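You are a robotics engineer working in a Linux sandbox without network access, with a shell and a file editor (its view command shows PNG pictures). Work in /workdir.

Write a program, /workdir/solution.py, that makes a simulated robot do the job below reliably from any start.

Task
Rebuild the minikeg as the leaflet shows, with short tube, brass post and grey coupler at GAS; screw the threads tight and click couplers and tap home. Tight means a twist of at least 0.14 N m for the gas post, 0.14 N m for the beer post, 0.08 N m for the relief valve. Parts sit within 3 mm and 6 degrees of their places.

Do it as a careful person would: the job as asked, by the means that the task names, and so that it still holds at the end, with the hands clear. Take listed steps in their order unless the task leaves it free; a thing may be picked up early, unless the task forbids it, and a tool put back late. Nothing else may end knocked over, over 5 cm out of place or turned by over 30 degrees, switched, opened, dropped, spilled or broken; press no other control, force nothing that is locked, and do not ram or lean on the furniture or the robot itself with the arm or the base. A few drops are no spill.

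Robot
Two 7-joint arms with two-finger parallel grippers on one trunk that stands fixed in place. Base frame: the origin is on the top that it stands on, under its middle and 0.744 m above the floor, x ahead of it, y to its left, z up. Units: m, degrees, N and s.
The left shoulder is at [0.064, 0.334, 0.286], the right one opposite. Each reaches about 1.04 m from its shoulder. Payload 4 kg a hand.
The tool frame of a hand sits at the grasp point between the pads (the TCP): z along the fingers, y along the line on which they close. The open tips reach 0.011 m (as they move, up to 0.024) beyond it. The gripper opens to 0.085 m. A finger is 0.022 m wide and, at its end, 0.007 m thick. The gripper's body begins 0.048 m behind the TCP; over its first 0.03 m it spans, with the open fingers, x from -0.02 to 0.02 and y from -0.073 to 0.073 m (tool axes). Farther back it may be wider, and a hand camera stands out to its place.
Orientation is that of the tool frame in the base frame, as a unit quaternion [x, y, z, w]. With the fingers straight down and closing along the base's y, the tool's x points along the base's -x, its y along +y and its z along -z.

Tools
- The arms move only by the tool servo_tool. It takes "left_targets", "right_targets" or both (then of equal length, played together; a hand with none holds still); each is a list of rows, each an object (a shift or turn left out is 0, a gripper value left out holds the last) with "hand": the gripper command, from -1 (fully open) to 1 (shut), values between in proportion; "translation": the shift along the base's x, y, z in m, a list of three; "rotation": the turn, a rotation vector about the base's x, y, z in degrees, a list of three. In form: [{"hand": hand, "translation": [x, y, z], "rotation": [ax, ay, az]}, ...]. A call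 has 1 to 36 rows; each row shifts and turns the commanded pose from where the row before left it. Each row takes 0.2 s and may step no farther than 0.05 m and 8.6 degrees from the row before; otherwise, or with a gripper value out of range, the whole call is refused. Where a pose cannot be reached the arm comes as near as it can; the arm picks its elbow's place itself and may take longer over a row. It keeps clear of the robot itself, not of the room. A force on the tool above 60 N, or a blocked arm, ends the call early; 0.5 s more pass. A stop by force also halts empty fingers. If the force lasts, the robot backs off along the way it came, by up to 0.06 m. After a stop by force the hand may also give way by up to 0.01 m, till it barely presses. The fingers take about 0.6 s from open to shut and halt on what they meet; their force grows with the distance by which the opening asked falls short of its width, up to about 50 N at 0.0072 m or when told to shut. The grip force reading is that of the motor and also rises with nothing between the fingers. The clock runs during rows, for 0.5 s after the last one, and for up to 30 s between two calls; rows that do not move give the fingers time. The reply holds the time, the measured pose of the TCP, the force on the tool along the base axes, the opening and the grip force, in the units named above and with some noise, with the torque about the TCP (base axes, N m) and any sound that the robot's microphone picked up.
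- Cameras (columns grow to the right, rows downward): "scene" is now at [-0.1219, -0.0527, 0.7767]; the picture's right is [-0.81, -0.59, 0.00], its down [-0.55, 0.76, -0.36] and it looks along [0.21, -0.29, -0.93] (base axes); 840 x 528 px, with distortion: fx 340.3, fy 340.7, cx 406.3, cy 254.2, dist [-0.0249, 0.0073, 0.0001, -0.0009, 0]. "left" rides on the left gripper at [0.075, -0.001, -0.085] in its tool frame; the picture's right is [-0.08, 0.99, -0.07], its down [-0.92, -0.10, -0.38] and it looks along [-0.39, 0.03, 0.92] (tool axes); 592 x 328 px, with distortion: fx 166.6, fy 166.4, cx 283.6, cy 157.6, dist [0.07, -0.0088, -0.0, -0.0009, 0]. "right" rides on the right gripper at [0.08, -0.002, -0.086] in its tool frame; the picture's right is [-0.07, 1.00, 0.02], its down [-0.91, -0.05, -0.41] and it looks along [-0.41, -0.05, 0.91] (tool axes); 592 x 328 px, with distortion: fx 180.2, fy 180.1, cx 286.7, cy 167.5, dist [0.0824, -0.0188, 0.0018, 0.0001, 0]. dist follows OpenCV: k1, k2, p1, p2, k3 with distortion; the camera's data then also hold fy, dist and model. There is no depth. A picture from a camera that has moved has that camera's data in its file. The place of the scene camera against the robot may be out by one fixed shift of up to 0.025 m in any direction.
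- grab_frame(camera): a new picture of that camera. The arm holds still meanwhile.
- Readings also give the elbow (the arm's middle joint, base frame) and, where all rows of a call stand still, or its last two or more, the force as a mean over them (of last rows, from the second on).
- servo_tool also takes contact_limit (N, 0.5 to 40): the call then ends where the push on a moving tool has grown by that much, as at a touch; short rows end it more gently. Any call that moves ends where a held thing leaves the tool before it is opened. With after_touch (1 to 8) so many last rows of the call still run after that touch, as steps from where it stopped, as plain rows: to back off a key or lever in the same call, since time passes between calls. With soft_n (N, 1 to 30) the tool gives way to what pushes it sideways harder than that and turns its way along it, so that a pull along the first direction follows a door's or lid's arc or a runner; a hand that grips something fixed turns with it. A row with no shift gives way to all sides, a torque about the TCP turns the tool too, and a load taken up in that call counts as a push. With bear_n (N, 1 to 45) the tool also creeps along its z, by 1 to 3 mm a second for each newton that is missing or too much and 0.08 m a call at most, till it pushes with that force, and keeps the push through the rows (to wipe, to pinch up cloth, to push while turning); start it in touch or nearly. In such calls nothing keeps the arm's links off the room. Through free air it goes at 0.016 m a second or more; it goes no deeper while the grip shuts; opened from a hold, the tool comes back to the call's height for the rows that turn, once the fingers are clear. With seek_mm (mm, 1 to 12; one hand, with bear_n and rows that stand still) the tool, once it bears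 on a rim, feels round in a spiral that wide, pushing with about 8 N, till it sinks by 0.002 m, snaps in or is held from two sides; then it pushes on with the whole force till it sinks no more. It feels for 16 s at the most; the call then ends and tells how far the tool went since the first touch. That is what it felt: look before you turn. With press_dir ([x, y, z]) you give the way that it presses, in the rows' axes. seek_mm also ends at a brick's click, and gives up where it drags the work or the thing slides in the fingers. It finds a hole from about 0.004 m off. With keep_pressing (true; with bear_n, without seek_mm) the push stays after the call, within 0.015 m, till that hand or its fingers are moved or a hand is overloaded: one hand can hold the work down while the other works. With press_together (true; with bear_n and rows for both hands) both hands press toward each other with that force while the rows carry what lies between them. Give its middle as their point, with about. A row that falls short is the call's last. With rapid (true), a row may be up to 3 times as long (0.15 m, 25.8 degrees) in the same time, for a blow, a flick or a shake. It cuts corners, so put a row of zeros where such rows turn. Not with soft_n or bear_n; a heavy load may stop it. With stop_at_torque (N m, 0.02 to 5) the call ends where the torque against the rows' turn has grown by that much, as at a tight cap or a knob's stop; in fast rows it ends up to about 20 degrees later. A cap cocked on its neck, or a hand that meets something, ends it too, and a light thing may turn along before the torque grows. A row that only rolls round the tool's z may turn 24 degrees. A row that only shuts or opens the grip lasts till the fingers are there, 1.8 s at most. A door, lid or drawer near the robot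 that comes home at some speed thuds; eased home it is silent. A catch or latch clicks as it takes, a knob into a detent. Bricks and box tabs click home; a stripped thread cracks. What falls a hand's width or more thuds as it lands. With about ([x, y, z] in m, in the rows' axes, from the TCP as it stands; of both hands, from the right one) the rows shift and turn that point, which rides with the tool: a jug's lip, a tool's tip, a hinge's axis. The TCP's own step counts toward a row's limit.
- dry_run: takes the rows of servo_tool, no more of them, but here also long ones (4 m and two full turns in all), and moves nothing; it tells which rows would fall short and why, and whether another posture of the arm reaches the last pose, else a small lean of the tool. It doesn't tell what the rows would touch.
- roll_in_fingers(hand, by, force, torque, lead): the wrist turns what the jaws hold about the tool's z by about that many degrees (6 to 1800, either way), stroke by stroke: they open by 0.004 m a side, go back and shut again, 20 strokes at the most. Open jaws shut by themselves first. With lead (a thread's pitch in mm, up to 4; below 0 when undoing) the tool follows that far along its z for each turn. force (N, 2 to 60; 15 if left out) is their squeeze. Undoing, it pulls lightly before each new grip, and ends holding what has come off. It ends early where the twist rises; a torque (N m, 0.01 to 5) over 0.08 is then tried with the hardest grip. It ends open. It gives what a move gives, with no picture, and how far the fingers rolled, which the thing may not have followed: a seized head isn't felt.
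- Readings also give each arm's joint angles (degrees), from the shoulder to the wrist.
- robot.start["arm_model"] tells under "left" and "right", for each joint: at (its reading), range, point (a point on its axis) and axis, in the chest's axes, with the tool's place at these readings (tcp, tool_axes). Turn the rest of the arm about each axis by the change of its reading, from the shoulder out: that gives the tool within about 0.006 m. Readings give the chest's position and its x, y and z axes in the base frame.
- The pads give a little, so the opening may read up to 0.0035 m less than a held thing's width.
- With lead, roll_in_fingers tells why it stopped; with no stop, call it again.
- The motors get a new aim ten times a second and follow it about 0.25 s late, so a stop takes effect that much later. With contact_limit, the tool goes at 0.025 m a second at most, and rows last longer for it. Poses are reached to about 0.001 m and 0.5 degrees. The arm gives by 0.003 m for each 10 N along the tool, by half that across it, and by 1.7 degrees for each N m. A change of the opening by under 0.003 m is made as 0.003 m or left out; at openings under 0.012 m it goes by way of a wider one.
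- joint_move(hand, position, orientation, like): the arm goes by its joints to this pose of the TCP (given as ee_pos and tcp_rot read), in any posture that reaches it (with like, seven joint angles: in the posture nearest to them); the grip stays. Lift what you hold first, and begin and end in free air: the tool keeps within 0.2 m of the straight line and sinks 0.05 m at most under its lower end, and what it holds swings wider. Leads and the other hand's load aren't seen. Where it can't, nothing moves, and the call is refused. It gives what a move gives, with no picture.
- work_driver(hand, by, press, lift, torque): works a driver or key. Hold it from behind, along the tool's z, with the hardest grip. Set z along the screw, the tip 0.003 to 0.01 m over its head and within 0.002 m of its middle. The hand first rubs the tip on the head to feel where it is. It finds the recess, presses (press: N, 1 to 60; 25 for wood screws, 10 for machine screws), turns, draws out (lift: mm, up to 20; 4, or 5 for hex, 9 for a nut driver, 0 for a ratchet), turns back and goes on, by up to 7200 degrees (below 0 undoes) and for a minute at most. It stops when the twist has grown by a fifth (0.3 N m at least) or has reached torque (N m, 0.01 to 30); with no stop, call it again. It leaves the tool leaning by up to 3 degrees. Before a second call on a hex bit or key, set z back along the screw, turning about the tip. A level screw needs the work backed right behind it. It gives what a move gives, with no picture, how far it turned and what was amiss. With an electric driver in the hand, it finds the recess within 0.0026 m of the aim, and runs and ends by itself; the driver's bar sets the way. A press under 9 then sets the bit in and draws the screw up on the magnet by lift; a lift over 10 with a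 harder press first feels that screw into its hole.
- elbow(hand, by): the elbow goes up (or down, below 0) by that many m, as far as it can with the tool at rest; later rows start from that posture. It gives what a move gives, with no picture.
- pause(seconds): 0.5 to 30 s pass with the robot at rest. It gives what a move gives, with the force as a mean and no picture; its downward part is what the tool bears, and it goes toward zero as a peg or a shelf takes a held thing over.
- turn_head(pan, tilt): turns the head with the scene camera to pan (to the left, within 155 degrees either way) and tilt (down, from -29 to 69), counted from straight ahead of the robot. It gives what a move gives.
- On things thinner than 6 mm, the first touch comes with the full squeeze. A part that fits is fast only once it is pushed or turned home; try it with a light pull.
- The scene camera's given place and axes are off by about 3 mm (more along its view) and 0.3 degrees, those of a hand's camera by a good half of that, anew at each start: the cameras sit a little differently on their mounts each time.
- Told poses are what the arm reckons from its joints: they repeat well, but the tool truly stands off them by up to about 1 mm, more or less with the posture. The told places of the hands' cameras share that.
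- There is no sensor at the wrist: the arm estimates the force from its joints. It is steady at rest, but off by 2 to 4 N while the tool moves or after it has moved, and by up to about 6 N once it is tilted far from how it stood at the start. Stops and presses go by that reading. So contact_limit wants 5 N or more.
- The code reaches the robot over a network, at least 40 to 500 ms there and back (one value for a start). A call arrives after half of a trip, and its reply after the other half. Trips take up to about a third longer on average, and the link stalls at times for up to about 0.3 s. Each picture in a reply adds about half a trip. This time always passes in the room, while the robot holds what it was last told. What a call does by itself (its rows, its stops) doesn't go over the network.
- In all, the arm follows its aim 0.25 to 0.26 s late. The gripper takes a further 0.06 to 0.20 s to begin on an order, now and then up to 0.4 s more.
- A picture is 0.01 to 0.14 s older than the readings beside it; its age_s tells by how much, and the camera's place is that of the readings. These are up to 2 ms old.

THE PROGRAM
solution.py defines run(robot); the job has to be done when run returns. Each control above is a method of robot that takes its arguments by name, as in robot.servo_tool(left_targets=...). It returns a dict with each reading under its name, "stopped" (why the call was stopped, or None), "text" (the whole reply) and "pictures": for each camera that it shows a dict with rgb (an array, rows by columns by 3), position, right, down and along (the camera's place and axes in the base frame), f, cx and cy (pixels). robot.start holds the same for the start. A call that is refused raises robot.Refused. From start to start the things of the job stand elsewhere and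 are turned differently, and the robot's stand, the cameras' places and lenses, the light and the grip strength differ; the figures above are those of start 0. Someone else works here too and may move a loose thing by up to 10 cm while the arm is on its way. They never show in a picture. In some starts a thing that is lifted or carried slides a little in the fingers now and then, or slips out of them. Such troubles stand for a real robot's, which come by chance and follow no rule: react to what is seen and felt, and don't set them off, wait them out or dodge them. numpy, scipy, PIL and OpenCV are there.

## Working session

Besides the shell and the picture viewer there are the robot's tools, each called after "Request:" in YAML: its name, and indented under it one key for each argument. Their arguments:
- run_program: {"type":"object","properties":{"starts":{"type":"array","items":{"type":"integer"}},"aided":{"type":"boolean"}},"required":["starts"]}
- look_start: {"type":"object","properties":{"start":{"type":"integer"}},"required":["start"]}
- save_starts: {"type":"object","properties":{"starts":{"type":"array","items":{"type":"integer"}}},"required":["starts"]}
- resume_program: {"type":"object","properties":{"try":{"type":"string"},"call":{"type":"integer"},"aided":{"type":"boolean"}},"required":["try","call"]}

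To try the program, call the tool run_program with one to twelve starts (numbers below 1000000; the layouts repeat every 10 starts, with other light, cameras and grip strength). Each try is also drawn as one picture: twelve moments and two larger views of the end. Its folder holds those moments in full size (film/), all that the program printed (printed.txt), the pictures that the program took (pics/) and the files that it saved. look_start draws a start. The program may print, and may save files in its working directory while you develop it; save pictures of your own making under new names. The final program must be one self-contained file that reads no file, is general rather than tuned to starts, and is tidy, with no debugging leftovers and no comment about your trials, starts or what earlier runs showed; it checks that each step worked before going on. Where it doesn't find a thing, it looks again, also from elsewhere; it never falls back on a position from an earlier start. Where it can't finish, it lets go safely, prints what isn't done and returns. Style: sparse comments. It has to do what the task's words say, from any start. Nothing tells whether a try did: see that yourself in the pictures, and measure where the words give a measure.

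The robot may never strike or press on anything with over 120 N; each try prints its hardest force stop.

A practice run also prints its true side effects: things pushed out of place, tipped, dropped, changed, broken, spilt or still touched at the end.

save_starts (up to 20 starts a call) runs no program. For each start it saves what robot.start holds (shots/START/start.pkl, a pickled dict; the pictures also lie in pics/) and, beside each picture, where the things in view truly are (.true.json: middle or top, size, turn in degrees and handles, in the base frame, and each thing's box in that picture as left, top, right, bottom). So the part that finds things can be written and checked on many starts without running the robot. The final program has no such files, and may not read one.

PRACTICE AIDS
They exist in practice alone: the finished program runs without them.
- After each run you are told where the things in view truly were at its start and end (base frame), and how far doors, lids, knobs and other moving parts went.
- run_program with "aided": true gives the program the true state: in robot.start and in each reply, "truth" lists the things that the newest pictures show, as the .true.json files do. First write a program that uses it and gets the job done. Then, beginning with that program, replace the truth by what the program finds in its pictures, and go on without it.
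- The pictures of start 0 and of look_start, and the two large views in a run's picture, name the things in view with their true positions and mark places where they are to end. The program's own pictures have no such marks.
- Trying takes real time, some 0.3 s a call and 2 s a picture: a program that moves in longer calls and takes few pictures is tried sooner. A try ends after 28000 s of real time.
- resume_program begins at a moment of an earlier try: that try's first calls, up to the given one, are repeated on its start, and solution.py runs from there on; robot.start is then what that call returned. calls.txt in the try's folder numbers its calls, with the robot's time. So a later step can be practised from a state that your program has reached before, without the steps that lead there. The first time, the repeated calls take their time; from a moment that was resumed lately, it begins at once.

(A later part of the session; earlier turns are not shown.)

View /workdir/v/m0.png

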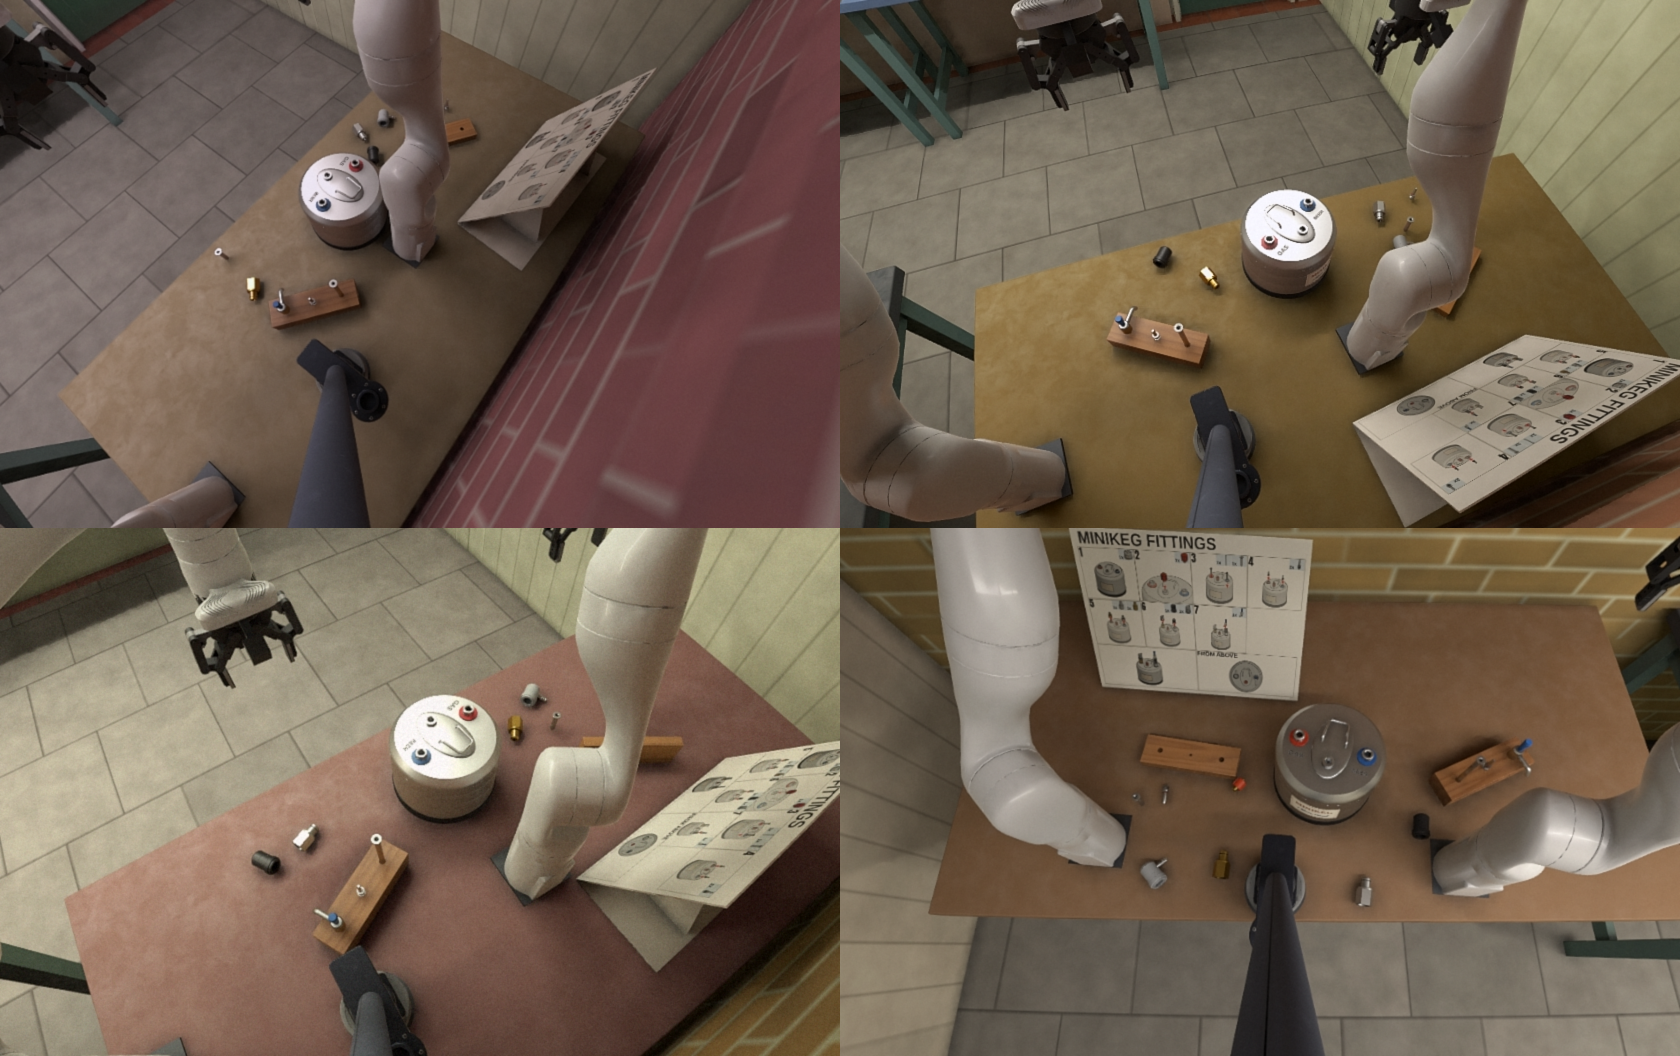

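View /workdir/v/m1.png

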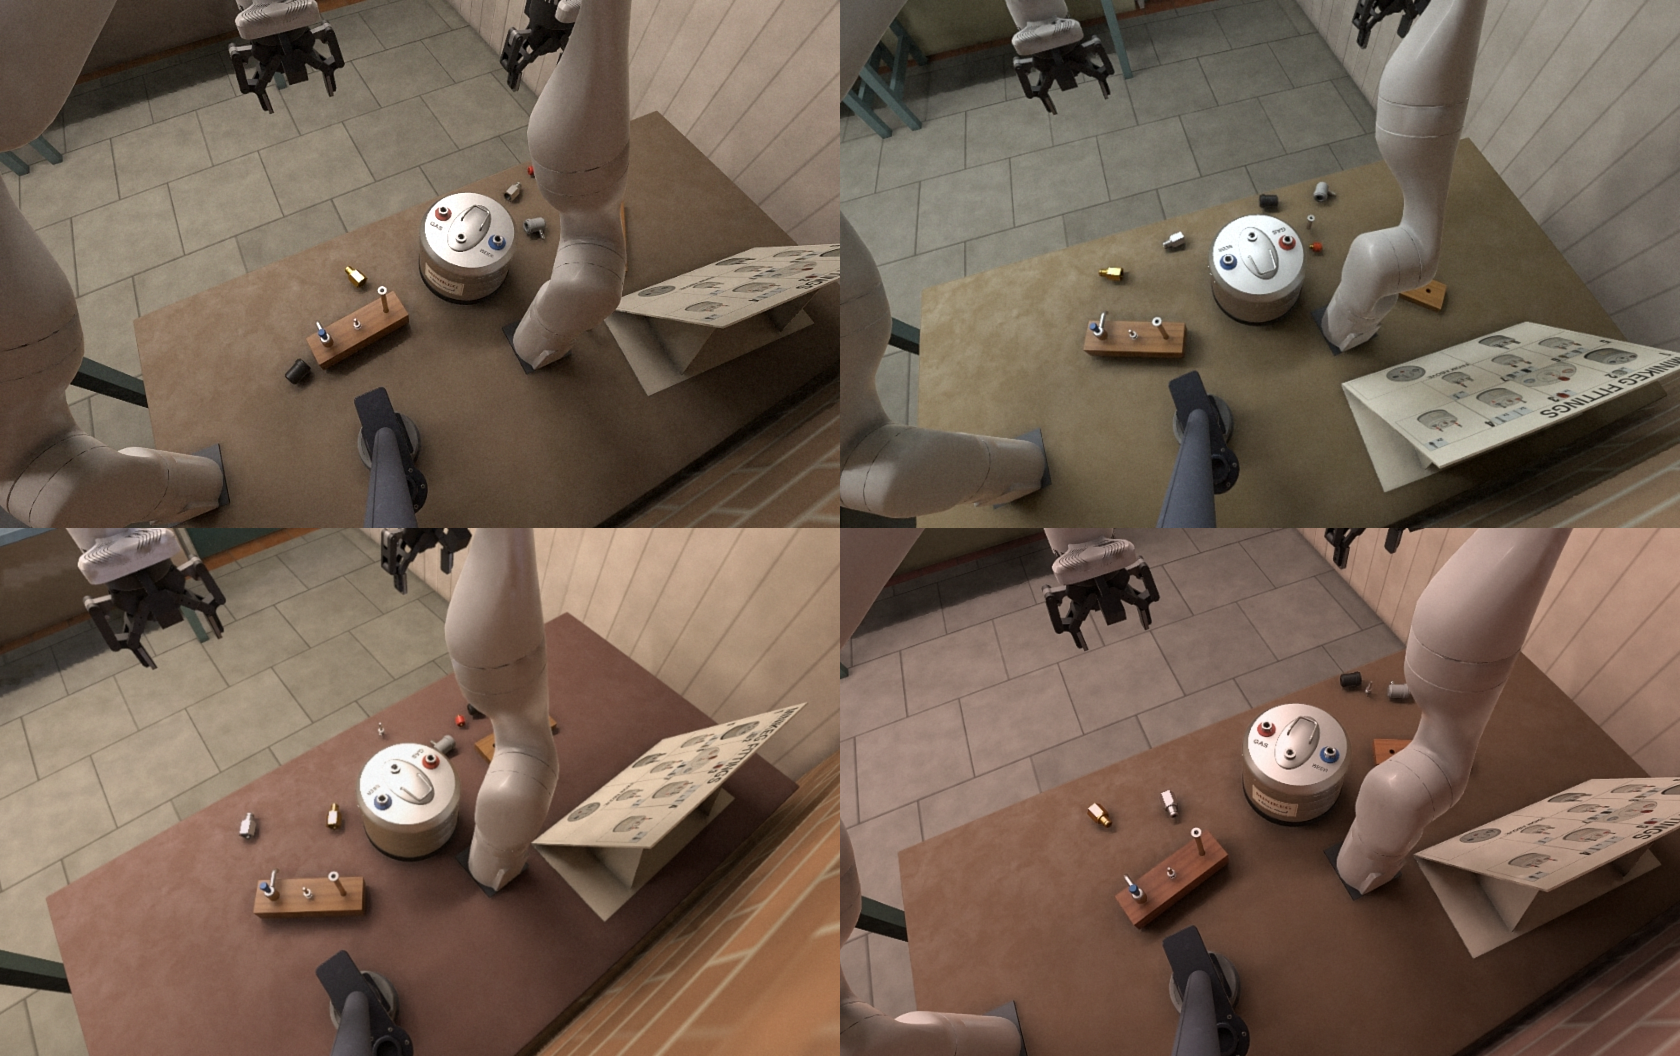

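View /workdir/v/m2.png

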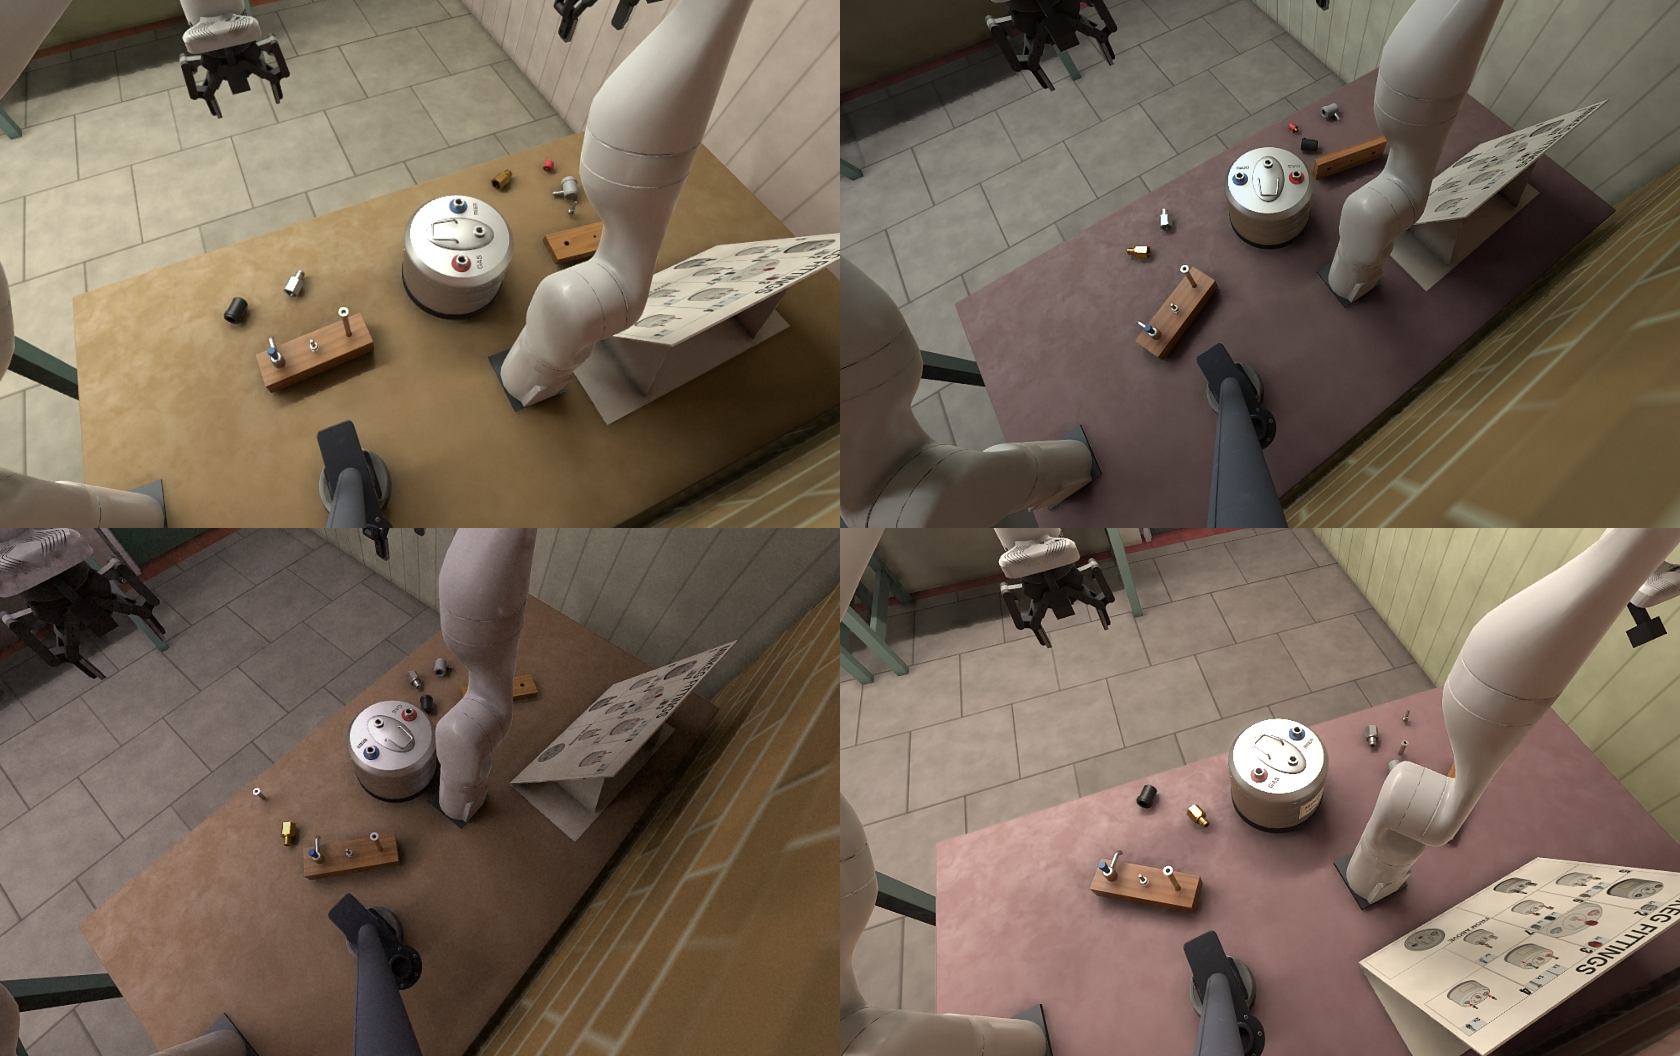

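```bash
mkdir -p /workdir/src; cd /workdir; cat > src/base0.py <<'EOF'
import numpy as np, cv2, pickle
from scipy.spatial.transform import Rotation as Rot

def unit(v):
    v = np.asarray(v, float); return v / np.linalg.norm(v)

def frame(z, xhint):
    z = unit(z); x = unit(np.asarray(xhint, float) - z * np.dot(z, xhint))
    return np.column_stack([x, np.cross(z, x), z])

class Cam:
    def __init__(s, d):
        s.p = np.array(d['position'], float)
        s.R = np.column_stack([d['right'], d['down'], d['along']]).astype(float)
        u, _, vt = np.linalg.svd(s.R); s.R = u @ vt
        s.K = np.array([[d['f'], 0, d['cx']], [0, d.get('fy', d['f']), d['cy']], [0, 0, 1.]])
        s.dist = np.array(d.get('dist', np.zeros(5)), float)
        s.rgb = d.get('rgb')
    def project(s, P):
        q = (np.asarray(P, float) - s.p) @ s.R
        x, y = q[..., 0] / q[..., 2], q[..., 1] / q[..., 2]
        k1, k2, p1, p2, k3 = s.dist
        r2 = x * x + y * y; g = 1 + r2 * (k1 + r2 * (k2 + r2 * k3))
        xd = x * g + 2 * p1 * x * y + p2 * (r2 + 2 * x * x); yd = y * g + p1 * (r2 + 2 * y * y) + 2 * p2 * x * y
        return np.stack([xd * s.K[0, 0] + s.K[0, 2], yd * s.K[1, 1] + s.K[1, 2]], -1)
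    def ray(s, uv):
        n = cv2.undistortPointsIter(np.asarray(uv, float).reshape(-1, 1, 2), s.K, s.dist, None, None, (3, 50, 1e-7)).reshape(-1, 2)
        d = np.column_stack([n, np.ones(len(n))]) @ s.R.T
        return d / np.linalg.norm(d, axis=1, keepdims=True)
    def on_z(s, uv, z):
        d = s.ray(uv); return s.p + d * ((z - s.p[2]) / d[:, 2:3])

class Bot:
    def __init__(s, robot):
        s.r = robot; s.last = robot.start; s.n = 0
    def pose(s, h):
        return np.array(s.last[h + '_ee_pos']), Rot.from_quat(s.last[h + '_tcp_rot']).as_matrix()
    def call(s, name, **k):
        out = getattr(s.r, name)(**k)
        if 'left_ee_pos' in out: s.last = out
        if out.get('stopped'): print('STOPPED', name, out['stopped'])
        return out
    def move(s, h, p, R=None, grip=None, step=0.045, **k):
        p0, R0 = s.pose(h)
        R = R0 if R is None else R
        d = np.asarray(p) - p0; w = np.degrees(Rot.from_matrix(R @ R0.T).as_rotvec())
        n = int(max(1, np.ceil(np.linalg.norm(d) / step), np.ceil(np.linalg.norm(w) / 8)))
        row = dict(translation=list(d / n), rotation=list(w / n))
        if grip is not None: row['hand'] = grip
        while n > 0:
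            out = s.call('servo_tool', **{h + '_targets': [row] * min(n, 36)}, **k); n -= 36
        p1, R1 = s.pose(h)
        print('move', h, np.round(p, 4), 'err mm', np.round((p1 - p) * 1000, 1), 'deg', round(np.degrees(Rot.from_matrix(R @ R1.T).magnitude()), 2), 'q', s.last[h + '_joint angles'], 't', s.last['clock'])
        return out
    def shot(s, c, name):
        out = s.call('grab_frame', camera=c)
        d = dict(out['pictures'][c]); d['truth'] = out.get('truth'); d['read'] = {k: v for k, v in s.last.items() if k not in ('pictures',)}
        pickle.dump(d, open(f'{name}.pkl', 'wb'))
        return d
    def cam_pose(s, h, at, dist, along, up):
        """tool pose for which the hand camera looks at a point"""
        d = s.r.start['pictures'][h]; c = Cam(d)
        p0 = np.array(s.r.start[h + '_ee_pos']); R0 = Rot.from_quat(s.r.start[h + '_tcp_rot']).as_matrix()
        Rc = R0.T @ c.R; pc = R0.T @ (c.p - p0)
        z = unit(along); y = unit(-(np.asarray(up, float) - z * np.dot(z, up)))
        R = np.column_stack([np.cross(y, z), y, z]) @ Rc.T
        return np.asarray(at) - z * dist - R @ pc, R
EOF
python3 -c "
import sys; sys.path.insert(0,'src')
from base0 import *
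d=pickle.load(open('shots/3/start.pkl','rb')); print(d['text']); c=Cam(d['pictures']['scene'])
print(c.on_z([[262,158],[458,171]],0)); print(c.on_z([[231,2],[472,11]],0.265))
im=cv2.imread('shots/3/pics/000_scene.png')[0:180,220:480]; cv2.imwrite('v/a.png',cv2.resize(im,None,fx=5,fy=5,interpolation=cv2.INTER_CUBIC))
"
```

```text
clock: 0.0
left_ee_pos: [0.4596, -0.0115, 0.4039]
left_tcp_rot: [0.0, 1.0, 0.0, 0.0]
left_ft_force: [0.0, 0.0, 0.0]
left_ft_torque: [0.0, 0.0, 0.0]
left_gripper_width: 0.085
left_finger_force: 0.0
left_joint angles: [40.1, 31.4, -0.6, 46.1, 0.3, 102.6, 139.4]
left_elbow: [0.231, 0.1931, 0.6452]
right_ee_pos: [0.3478, -0.4853, 0.3675]
right_tcp_rot: [-0.002, 1.0, 0.001, 0.001]
right_ft_force: [0.0, 0.0, 0.0]
right_ft_torque: [0.0, 0.0, 0.0]
right_gripper_width: 0.085
right_finger_force: 0.0
right_joint angles: [-10.5, 1.4, 18.9, 94.0, -0.6, 84.6, -150.4]
right_elbow: [0.071, -0.338, 0.7061]
chest position: [-0.0, 0.0002, 0.2858]
chest axes: [[1.0, 0.0004, 0.0], [-0.0004, 1.0, 0.0], [0.0, 0.0, 1.0]]
head pan, tilt: [4.8, 68.8]
[[ 0.39733799  0.40908456  0.        ]
 [ 0.39977995 -0.02038533  0.        ]]
[[ 0.53968913  0.40087832  0.265     ]
 [ 0.5492564  -0.01751582  0.265     ]]
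```

View /workdir/v/a.png

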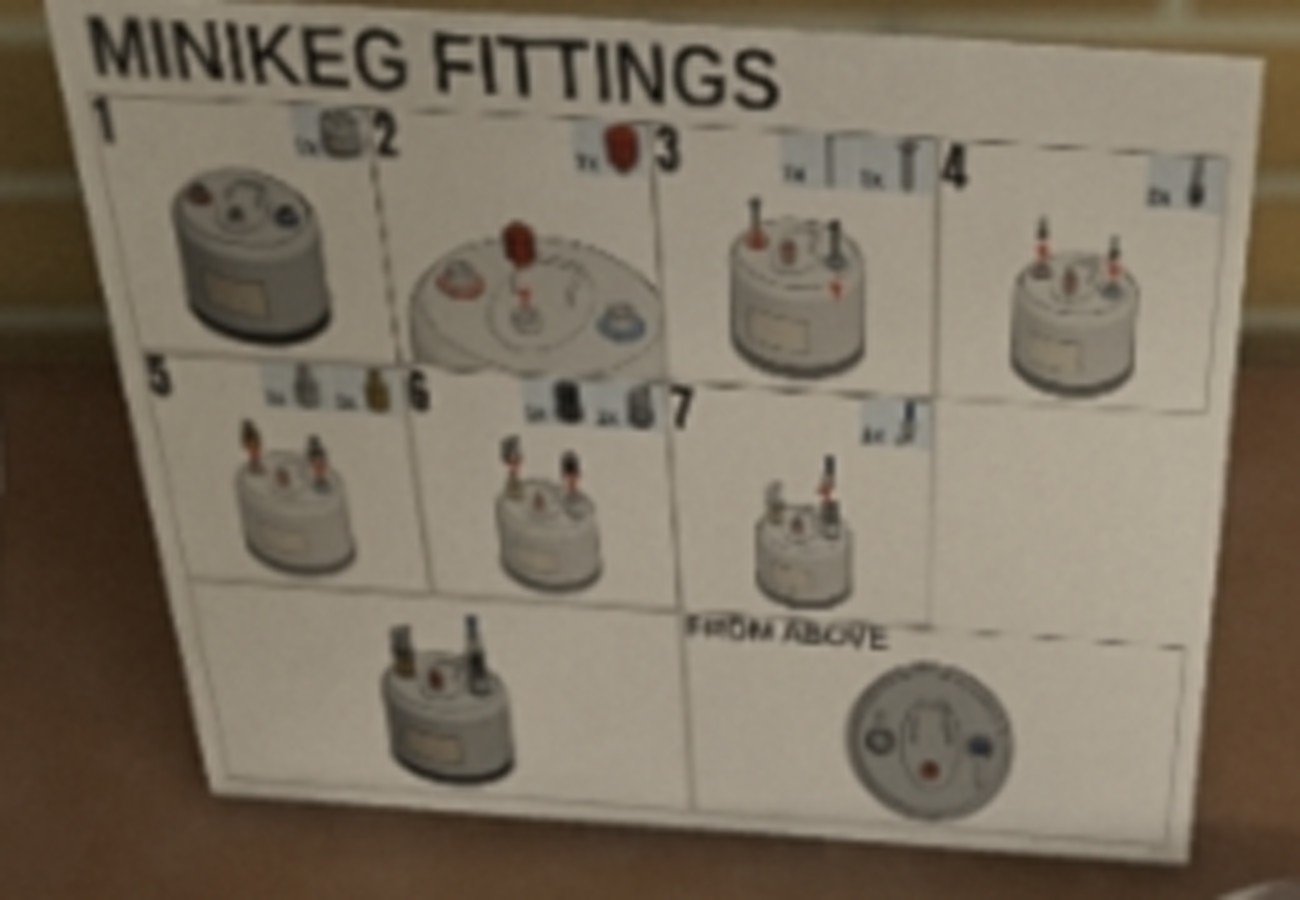

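```bash
cd /workdir; cat > src/e1.py <<'EOF'
def run(robot):
    b = Bot(robot)
    def face(u, y): return np.array([0.398 + 0.147 * u, y, 0.265 * u])
    first = True
    for i, (u, y, dist, el) in enumerate([(0.7, 0.19, 0.22, 35), (0.75, 0.30, 0.135, 35), (0.75, 0.10, 0.135, 35), (0.45, 0.30, 0.135, 40), (0.45, 0.16, 0.135, 40), (0.22, 0.29, 0.14, 50), (0.22, 0.10, 0.14, 50)]):
        al = np.array([np.cos(np.radians(el)), 0, -np.sin(np.radians(el))])
        p, R = b.cam_pose('left', face(u, y), dist, al, [0, 0, -1])
        print(p, R[:, 2])
        if first:
            b.move('left', [0.36, 0.19, 0.40]); first = False
        b.move('left', p, R)
        b.shot('left', f'leaf{i}')
EOF
cat src/base0.py src/e1.py > solution.py
```

```text
(no output)
```

Request:
run_program:
  starts: [3]
  aided: true

```text
start 3: the program ran to its end; ended at 19 s after 15 calls; force stops 0; side effects: none; picture: runs/003_start3/film.png
truly, at the start (base frame, m): party minikeg middle [0.22, -0.076, 0.077], turned -103.0 degrees; short dip tube middle [0.138, 0.267, 0.021], turned -143.0 degrees; poppet middle [0.162, 0.225, 0.005], turned 93.0 degrees; long dip tube middle [0.221, -0.327, 0.067], turned -170.0 degrees; poppet middle [0.251, -0.381, 0.053], turned 23.0 degrees; gas post middle [0.034, 0.098, 0.012], turned -1.0 degrees; gas coupler middle [0.012, 0.212, 0.012], turned -31.0 degrees; beer post middle [0.007, -0.158, 0.012], turned -6.0 degrees; beer coupler middle [0.133, -0.262, 0.015], turned -6.0 degrees; relief valve middle [0.189, 0.086, 0.009], turned -126.0 degrees; keg tap middle [0.263, -0.445, 0.061], turned -61.0 degrees; high oak block middle [0.251, -0.381, 0.019], turned -61.0 degrees; leaflet middle [0.487, 0.192, 0.132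], turned -90.0 degrees
truly, at the end (base frame, m): party minikeg middle [0.22, -0.076, 0.077], turned -103.0 degrees; short dip tube middle [0.138, 0.267, 0.021], turned -143.0 degrees; poppet middle [0.162, 0.225, 0.005], turned 93.0 degrees; long dip tube middle [0.221, -0.327, 0.067], turned -170.0 degrees; poppet middle [0.251, -0.381, 0.053], turned 23.0 degrees; gas post middle [0.034, 0.098, 0.012], turned -1.0 degrees; gas coupler middle [0.012, 0.212, 0.012], turned -31.0 degrees; beer post middle [0.007, -0.158, 0.012], turned -6.0 degrees; beer coupler middle [0.133, -0.262, 0.015], turned -6.0 degrees; relief valve middle [0.189, 0.086, 0.009], turned -126.0 degrees; keg tap middle [0.263, -0.445, 0.061], turned -61.0 degrees; leaflet middle [0.493, 0.193, 0.132], turned -91.0 degrees; low oak block middle [0.24, 0.185, 0.009], turned -95.0 degrees; high oak block middle [0.251, -0.381, 0.019], turned -61.0 degrees
[0.42321898 0.18849757 0.26750872] [ 0.43167205  0.0062663  -0.90200885]
move left [0.36 0.19 0.4 ] err mm [ 0.7 -0.4 -0.3] deg 0.0 q [25.4, 2.4, 0.7, 87.0, 0.0, 90.6, 155.2] t 2.4
move left [0.4232 0.1885 0.2675] err mm [-0.1 -0.3  0.6] deg 0.3 q [27.8, 0.2, -4.0, 120.1, 21.4, 40.0, 139.0] t 4.2
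[0.5001969  0.29849757 0.23200473] [ 0.43167205  0.0062663  -0.90200885]
move left [0.5002 0.2985 0.232 ] err mm [ 0.5 -0.2  0.8] deg 0.4 q [9.2, 7.9, 4.1, 119.6, 3.9, 27.0, 176.6] t 6.2
[0.5001969  0.09849757 0.23200473] [ 0.43167205  0.0062663  -0.90200885]
move left [0.5002 0.0985 0.232 ] err mm [-1.5  1.9 -1. ] deg 0.44 q [38.5, 17.0, 1.9, 107.5, 24.9, 37.3, 131.1] t 9.0
[0.45902589 0.29849757 0.15308006] [ 0.35141416  0.0062663  -0.93619914]
move left [0.459  0.2985 0.1531] err mm [ 1.3 -1.9 -0.2] deg 0.33 q [3.2, 14.5, -4.4, 128.3, 14.3, 17.4, 164.7] t 11.8
[0.45902589 0.15849757 0.15308006] [ 0.35141416  0.0062663  -0.93619914]
move left [0.459  0.1585 0.1531] err mm [-0.7 -0.1  0.4] deg 0.29 q [34.1, 18.7, 4.4, 121.4, 22.7, 23.8, 135.6] t 13.9
[0.42795432 0.28849757 0.09633612] [ 0.18350611  0.0062663  -0.9829986 ]
move left [0.428  0.2885 0.0963] err mm [ 0.3  0.2 -0.3] deg 0.35 q [-0.4, 23.0, -10.0, 128.2, 17.0, 19.3, 161.1] t 15.8
[0.42795432 0.09849757 0.09633612] [ 0.18350611  0.0062663  -0.9829986 ]
move left [0.428  0.0985 0.0963] err mm [-0.9  1.4  0.1] deg 0.5 q [32.4, 29.3, -5.8, 114.4, 19.4, 30.2, 131.3] t 18.6
```

```bash
cd /workdir; ls runs/003_start3 runs/003_start3/pics; cat runs/003_start3/calls.txt | head -5; python3 -c "
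import pickle,cv2,numpy as np
ims=[pickle.load(open(f'runs/003_start3/leaf{i}.pkl','rb'))['rgb'][::-1,::-1,::-1] for i in range(7)]
ims=[cv2.resize(i,None,fx=1.5,fy=1.5,interpolation=cv2.INTER_CUBIC) for i in ims]
ims.append(ims[0]*0)
cv2.imwrite('v/a.png',np.vstack([np.hstack(ims[i:i+2]) for i in (0,2,4,6)]))
print(pickle.load(open(f'runs/003_start3/leaf3.pkl','rb'))['read']['text'])
"
```

```text
runs/003_start3:
calls.txt
film
film.png
leaf0.pkl
leaf1.pkl
leaf2.pkl
leaf3.pkl
leaf4.pkl
leaf5.pkl
leaf6.pkl
pics
printed.txt
solution.py

runs/003_start3/pics:
000_left.json
000_left.png
000_right.json
000_right.png
000_scene.json
000_scene.png
003_left.json
003_left.png
006_left.json
006_left.png
008_left.json
008_left.png
011_left.json
011_left.png
013_left.json
013_left.png
015_left.json
015_left.png
018_left.json
018_left.png
1 2.4 s servo_tool
2 4.2 s servo_tool
3 4.4 s grab_frame
4 6.2 s servo_tool
5 6.4 s grab_frame
clock: 11.8
left_ee_pos: [0.4603, 0.2966, 0.1529]
left_tcp_rot: [0.042, 0.983, 0.013, 0.177]
left_ft_force: [0.4, -0.5, 1.2]
left_ft_torque: [-0.05, 0.15, 0.1]
left_gripper_width: 0.085
left_finger_force: 0.3
left_joint angles: [3.2, 14.5, -4.4, 128.3, 14.3, 17.4, 164.7]
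left_elbow: [0.165, 0.3298, 0.6931]
right_ee_pos: [0.3478, -0.4853, 0.3675]
right_tcp_rot: [-0.001, 1.0, 0.001, 0.001]
right_ft_force: [0.4, 0.4, -0.3]
right_ft_torque: [-0.07, 0.03, 0.04]
right_gripper_width: 0.085
right_finger_force: 0.0
right_joint angles: [-10.5, 1.4, 18.9, 94.0, -0.6, 84.6, -150.4]
right_elbow: [0.071, -0.338, 0.7061]
left joints allow a turn about the tool's z of: [70.0, -360.0]
chest position: [-0.0, 0.0002, 0.2858]
chest axes: [[1.0, 0.0, 0.0], [0.0, 1.0, 0.0], [0.0, 0.0, 1.0]]
head pan, tilt: [4.8, 68.8]
```

View /workdir/v/a.png

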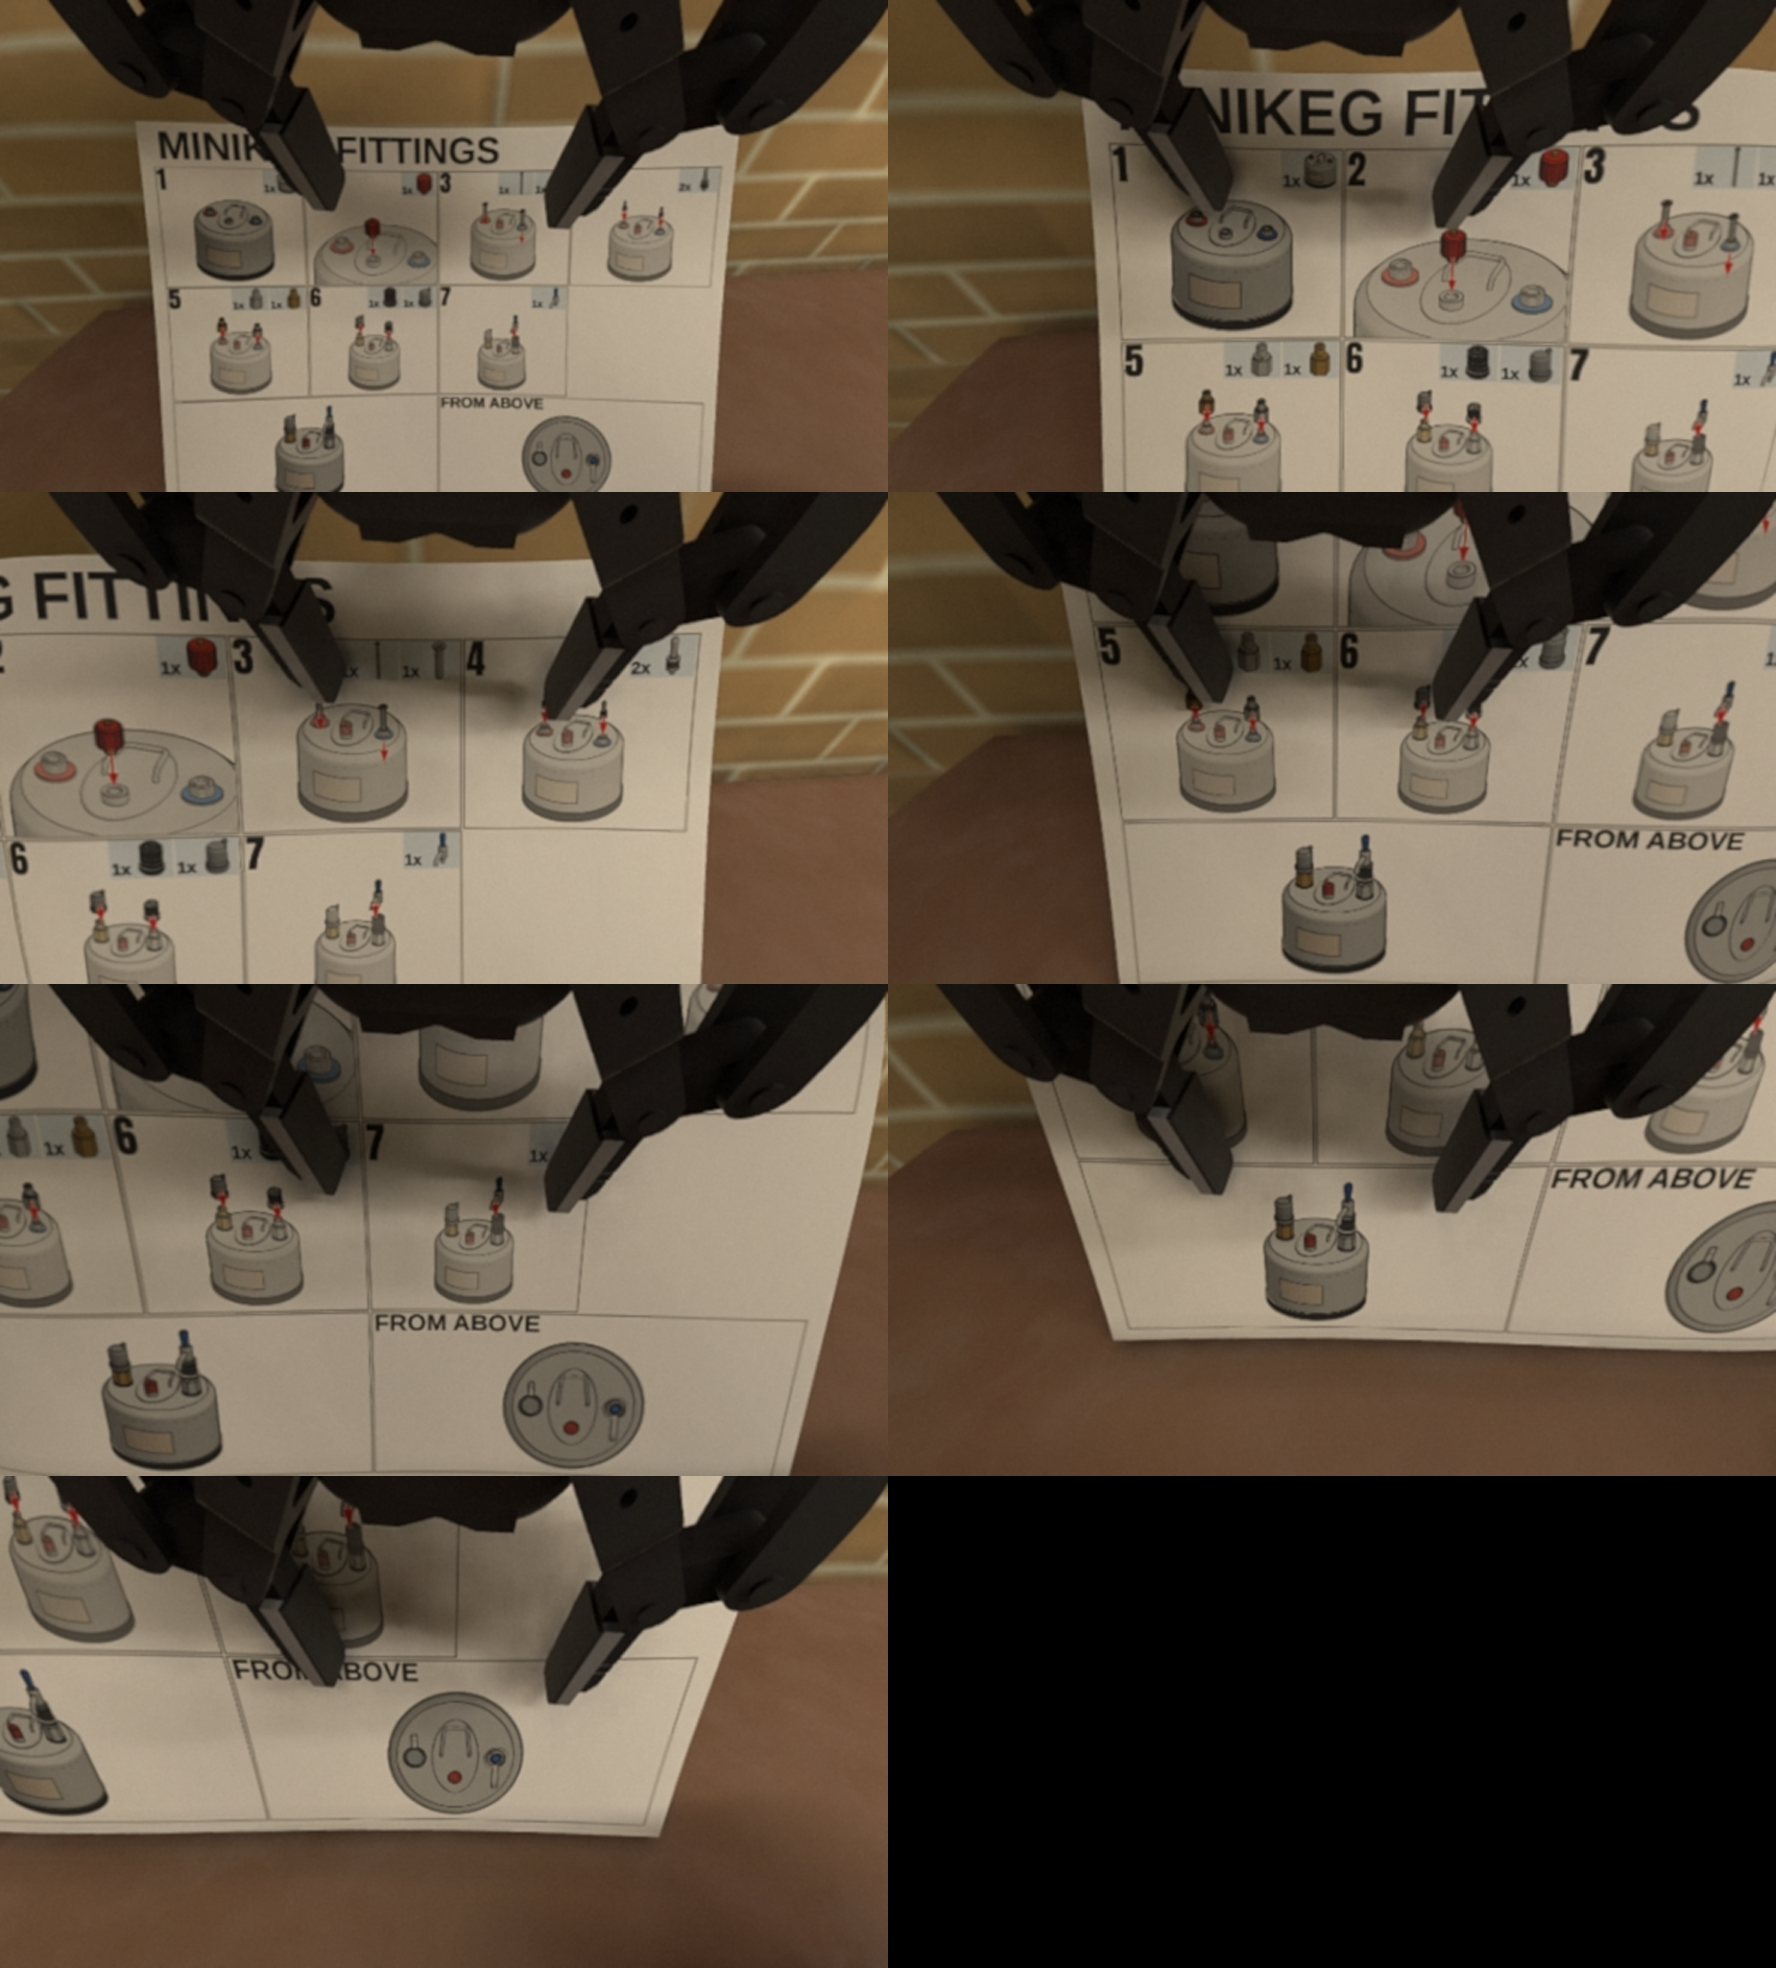

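```bash
cd /workdir
cat > src/e2.py <<'EOF'
def run(robot):
    b = Bot(robot)
    def look(h, name, at, dist, el, az):
        e, a = np.radians(el), np.radians(az)
        al = np.array([np.cos(e) * np.cos(a), np.cos(e) * np.sin(a), -np.sin(e)])
        p, R = b.cam_pose(h, at, dist, al, [-np.cos(a), -np.sin(a), -1])
        return p, R
    def visit(h, name, at, views, safe):
        for i, (dist, el, az) in enumerate(views):
            p, R = look(h, name, np.array(at), dist, el, az)
            if i == 0:
                c = b.pose(h)[0]; b.move(h, [c[0], c[1], max(safe, c[2])]); b.move(h, [p[0], p[1], max(safe, p[2])], R)
            b.move(h, p, R); b.shot(h, f'{name}{i}')
    V = [(0.13, 75, 0), (0.13, 55, 0), (0.135, 40, 0)]
    b.move('right', [0.45, -0.55, 0.35])
    visit('left', 'gpost', [0.364, 0.074, 0.011], V, 0.2)
    visit('left', 'bpost', [0.385, -0.076, 0.011], [(d, e, -30) for d, e, a in V], 0.1)
    visit('left', 'tap', [0.242, 0.111, 0.075], [(0.14, 70, -60), (0.14, 45, -60), (0.14, 30, -60)], 0.2)
    visit('left', 'pop', [0.198, 0.063, 0.06], [(0.18, 60, -60), (0.17, 40, -60)], 0.2)
    visit('left', 'long', [0.171, 0.007, 0.12], [(0.13, 70, -60), (0.13, 40, -60)], 0.2)
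    visit('left', 'keg', [0.219, -0.206, 0.16], [(0.22, 80, -60), (0.15, 70, -60), (0.16, 45, -60), (0.16, 30, -60)], 0.28)
    b.move('left', [0.4, 0.2, 0.35])
    visit('right', 'bcoup', [0.397, -0.319, 0.014], V, 0.25)
    visit('right', 'gcoup', [0.364, -0.454, 0.011], V, 0.12)
    visit('right', 'short', [0.299, -0.376, 0.03], V, 0.12)
    visit('right', 'relief', [0.243, -0.364, 0.008], [(0.16, 85, 30), (0.16, 65, 30)], 0.12)
EOF
cat src/base0.py src/e2.py > solution.py
```

```text
(no output)
```

Request:
run_program:
  starts: [5]
  aided: true

```text
start 5: the program ran to its end; ended at 86 s after 78 calls; force stops 1, the hardest at 60 N; side effects: none; picture: runs/004_start5/film.png
truly, at the start (base frame, m): party minikeg middle [0.219, -0.206, 0.076], turned 87.0 degrees; short dip tube middle [0.299, -0.376, 0.02], turned 5.0 degrees; long dip tube middle [0.171, 0.007, 0.065], turned 41.0 degrees; poppet middle [0.198, 0.063, 0.051], turned 38.0 degrees; gas post middle [0.364, 0.074, 0.011], turned 61.0 degrees; gas coupler middle [0.364, -0.454, 0.011], turned -118.0 degrees; beer post middle [0.385, -0.076, 0.011], turned 95.0 degrees; beer coupler middle [0.397, -0.319, 0.014], turned -111.0 degrees; relief valve middle [0.243, -0.364, 0.008], turned 58.0 degrees; keg tap middle [0.242, 0.111, 0.059], turned 65.0 degrees
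truly, at the end (base frame, m): party minikeg middle [0.216, -0.199, 0.076], turned 87.0 degrees; short dip tube middle [0.299, -0.376, 0.02], turned 5.0 degrees; poppet middle [0.181, -0.62, 0.018], turned -155.0 degrees; long dip tube middle [0.171, 0.007, 0.065], turned 41.0 degrees; poppet middle [0.198, 0.063, 0.051], turned 38.0 degrees; gas post middle [0.364, 0.074, 0.011], turned 61.0 degrees; gas coupler middle [0.364, -0.454, 0.011], turned -118.0 degrees; beer post middle [0.385, -0.076, 0.011], turned 95.0 degrees; beer coupler middle [0.397, -0.319, 0.014], turned -111.0 degrees; relief valve middle [0.243, -0.364, 0.008], turned 58.0 degrees; keg tap middle [0.242, 0.111, 0.059], turned 65.0 degrees; low oak block middle [0.096, -0.485, 0.008], turned 41.0 degrees; high oak block middle [0.198, 0.063, 0.018], turned 65.0 degrees; leaflet middle [-0.16, -0.464, 0.131], turned 83.0 degrees
1] deg 0.0 q [-6.3, 20.0, 34.7, 77.0, -11.2, 86.4, -140.0] t 52.5
move right [ 0.4288 -0.3148  0.25  ] err mm [-0.   0.9  0.4] deg 0.26 q [22.7, 20.4, 27.8, 95.3, -8.0, 77.5, -173.9] t 54.5
move right [ 0.4288 -0.3148  0.0398] err mm [-0.2 -1.3 -0.2] deg 0.19 q [21.2, 41.1, 28.0, 111.0, -24.5, 45.1, -158.9] t 56.3
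move right [ 0.4181 -0.3148  0.0491] err mm [-0.1  0.3  0.7] deg 0.35 q [16.7, 29.8, 17.5, 132.6, -39.8, 11.7, -144.7] t 57.9
move right [ 0.4044 -0.3148  0.0566] err mm [ 2.   0.5 -1.4] deg 3.05 q [-10.6, 30.3, -19.4, 144.9, -38.0, -19.3, -146.5] t 59.6
move right [ 0.4064 -0.3143  0.12  ] err mm [ 0.5  0.1 -0.1] deg 0.0 q [20.8, 14.4, 20.0, 141.7, -47.4, 4.9, -136.3] t 61.6
move right [ 0.3958 -0.4498  0.12  ] err mm [0.7 0.1 0.1] deg 0.35 q [14.1, 33.1, 44.3, 110.9, -20.8, 55.3, -140.5] t 64.1
move right [ 0.3958 -0.4498  0.0368] err mm [-0.5  0.2 -0.4] deg 0.24 q [8.6, 42.6, 37.4, 114.5, -29.5, 43.6, -133.9] t 65.9
move right [ 0.3851 -0.4498  0.0461] err mm [-0.2 -0.1  0.4] deg 0.25 q [-13.0, 29.6, 13.5, 134.3, -52.5, 12.5, -105.5] t 67.5
move right [ 0.3714 -0.4498  0.0536] err mm [ 3.3 -0.6 -1.3] deg 2.67 q [-67.6, 42.2, -52.2, 144.8, -56.3, -26.4, -93.8] t 69.8
move right [ 0.3747 -0.4504  0.12  ] err mm [-0.4  0.4  0.5] deg 0.41 q [-34.8, 14.1, -5.0, 141.9, -63.7, 10.1, -89.0] t 72.2
move right [ 0.3308 -0.3718  0.12  ] err mm [ 0.1 -0.5 -0.7] deg 0.3 q [23.8, 23.6, 40.4, 125.2, -16.1, 47.8, -153.6] t 74.6
move right [ 0.3308 -0.3718  0.0558] err mm [-0.4  0.5  0. ] deg 0.68 q [18.4, 33.2, 34.1, 128.2, -24.7, 37.1, -146.1] t 75.7
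move right [ 0.3201 -0.3718  0.0651] err mm [ 2.3  0.6 -1.3] deg 2.69 q [-2.4, 21.6, 9.5, 145.1, -32.3, 7.9, -138.1] t 77.6
move right [ 0.3064 -0.3718  0.0726] err mm [16.1  0.3 -8.6] deg 17.46 q [-2.4, 21.5, 9.4, 145.2, -32.4, 7.7, -138.0] t 78.7
move right [ 0.3225 -0.3715  0.12  ] err mm [-0.4 -0.3  0.2] deg 0.0 q [12.9, 10.0, 26.3, 141.1, -13.4, 23.5, -156.1] t 80.7
move right [ 0.2696 -0.3437  0.12  ] err mm [ 1.8 -0.7  1. ] deg 0.25 q [25.1, 20.9, 22.3, 129.4, 2.3, 49.5, -155.5] t 82.6
STOPPED servo_tool stopped in row 2 (right hand): the force on the tool passed its limit at 60 N (the readings are from after the stop); the commanded pose is now the measured one
move right [ 0.2696 -0.3437  0.0578] err mm [ 1.9 -1.9 56.3] deg 0.5 q [24.4, 22.0, 22.1, 129.7, 1.8, 48.1, -154.6] t 83.5
move right [ 0.2532 -0.3533  0.0661] err mm [22.   7.3 33.7] deg 5.75 q [5.7, 15.1, 14.9, 140.0, -9.8, 31.1, -134.0] t 85.0
```

```bash
cd /workdir; cat > crop.py <<'EOF'
import sys; sys.path.insert(0,'/workdir/src')
from base0 import *
def crop(f, at, half=50, sc=4, gamma=0.8):
    d=pickle.load(open(f,'rb')); c=Cam(d); u=c.project(np.array(at))
    M=np.array([[-sc,0,sc*(half+u[0])],[0,-sc,sc*(half+u[1])]],float)
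    im=cv2.warpAffine(d['rgb'][:,:,::-1],M,(2*half*sc,2*half*sc),flags=cv2.INTER_CUBIC)
    im=(255*(im/255.)**gamma).astype(np.uint8)
    cv2.putText(im,f.split('/')[-1][:-4],(5,18),0,0.6,(0,255,255),1)
    return im
def grid(ims,n):
    ims=list(ims)
    while len(ims)%n: ims.append(ims[0]*0)
    return np.vstack([np.hstack(ims[i:i+n]) for i in range(0,len(ims),n)])
EOF
python3 -c "
from crop import *
D='runs/004_start5/'
L=[]
for n,at in [('gpost',[0.364, 0.074, 0.011]),('bpost',[0.385, -0.076, 0.011]),('bcoup',[0.397, -0.319, 0.014]),('gcoup',[0.364, -0.454, 0.011])]:
    L+=[crop(D+f'{n}{i}.pkl',at,45,4) for i in range(3)]
cv2.imwrite('v/a.png',grid(L,3))
L=[crop(D+f'tap{i}.pkl',[0.242, 0.111, 0.065],60,3) for i in range(3)]+[crop(D+f'pop{i}.pkl',[0.198, 0.063, 0.055],30,6) for i in range(2)]+[crop(D+f'long{i}.pkl',[0.171, 0.007, 0.11],45,4) for i in range(2)]+[crop(D+f'short{i}.pkl',[0.299, -0.376, 0.02],45,4) for i in range(3)]+[crop(D+f'relief{i}.pkl',[0.243, -0.364, 0.008],30,6) for i in range(2)]
cv2.imwrite('v/b.png',grid(L,4))
L=[crop(D+f'keg{i}.pkl',[0.219, -0.206, 0.16],120,3,1) for i in range(4)]
cv2.imwrite('v/c.png',grid(L,2))
"
```

```text
(no output)
```

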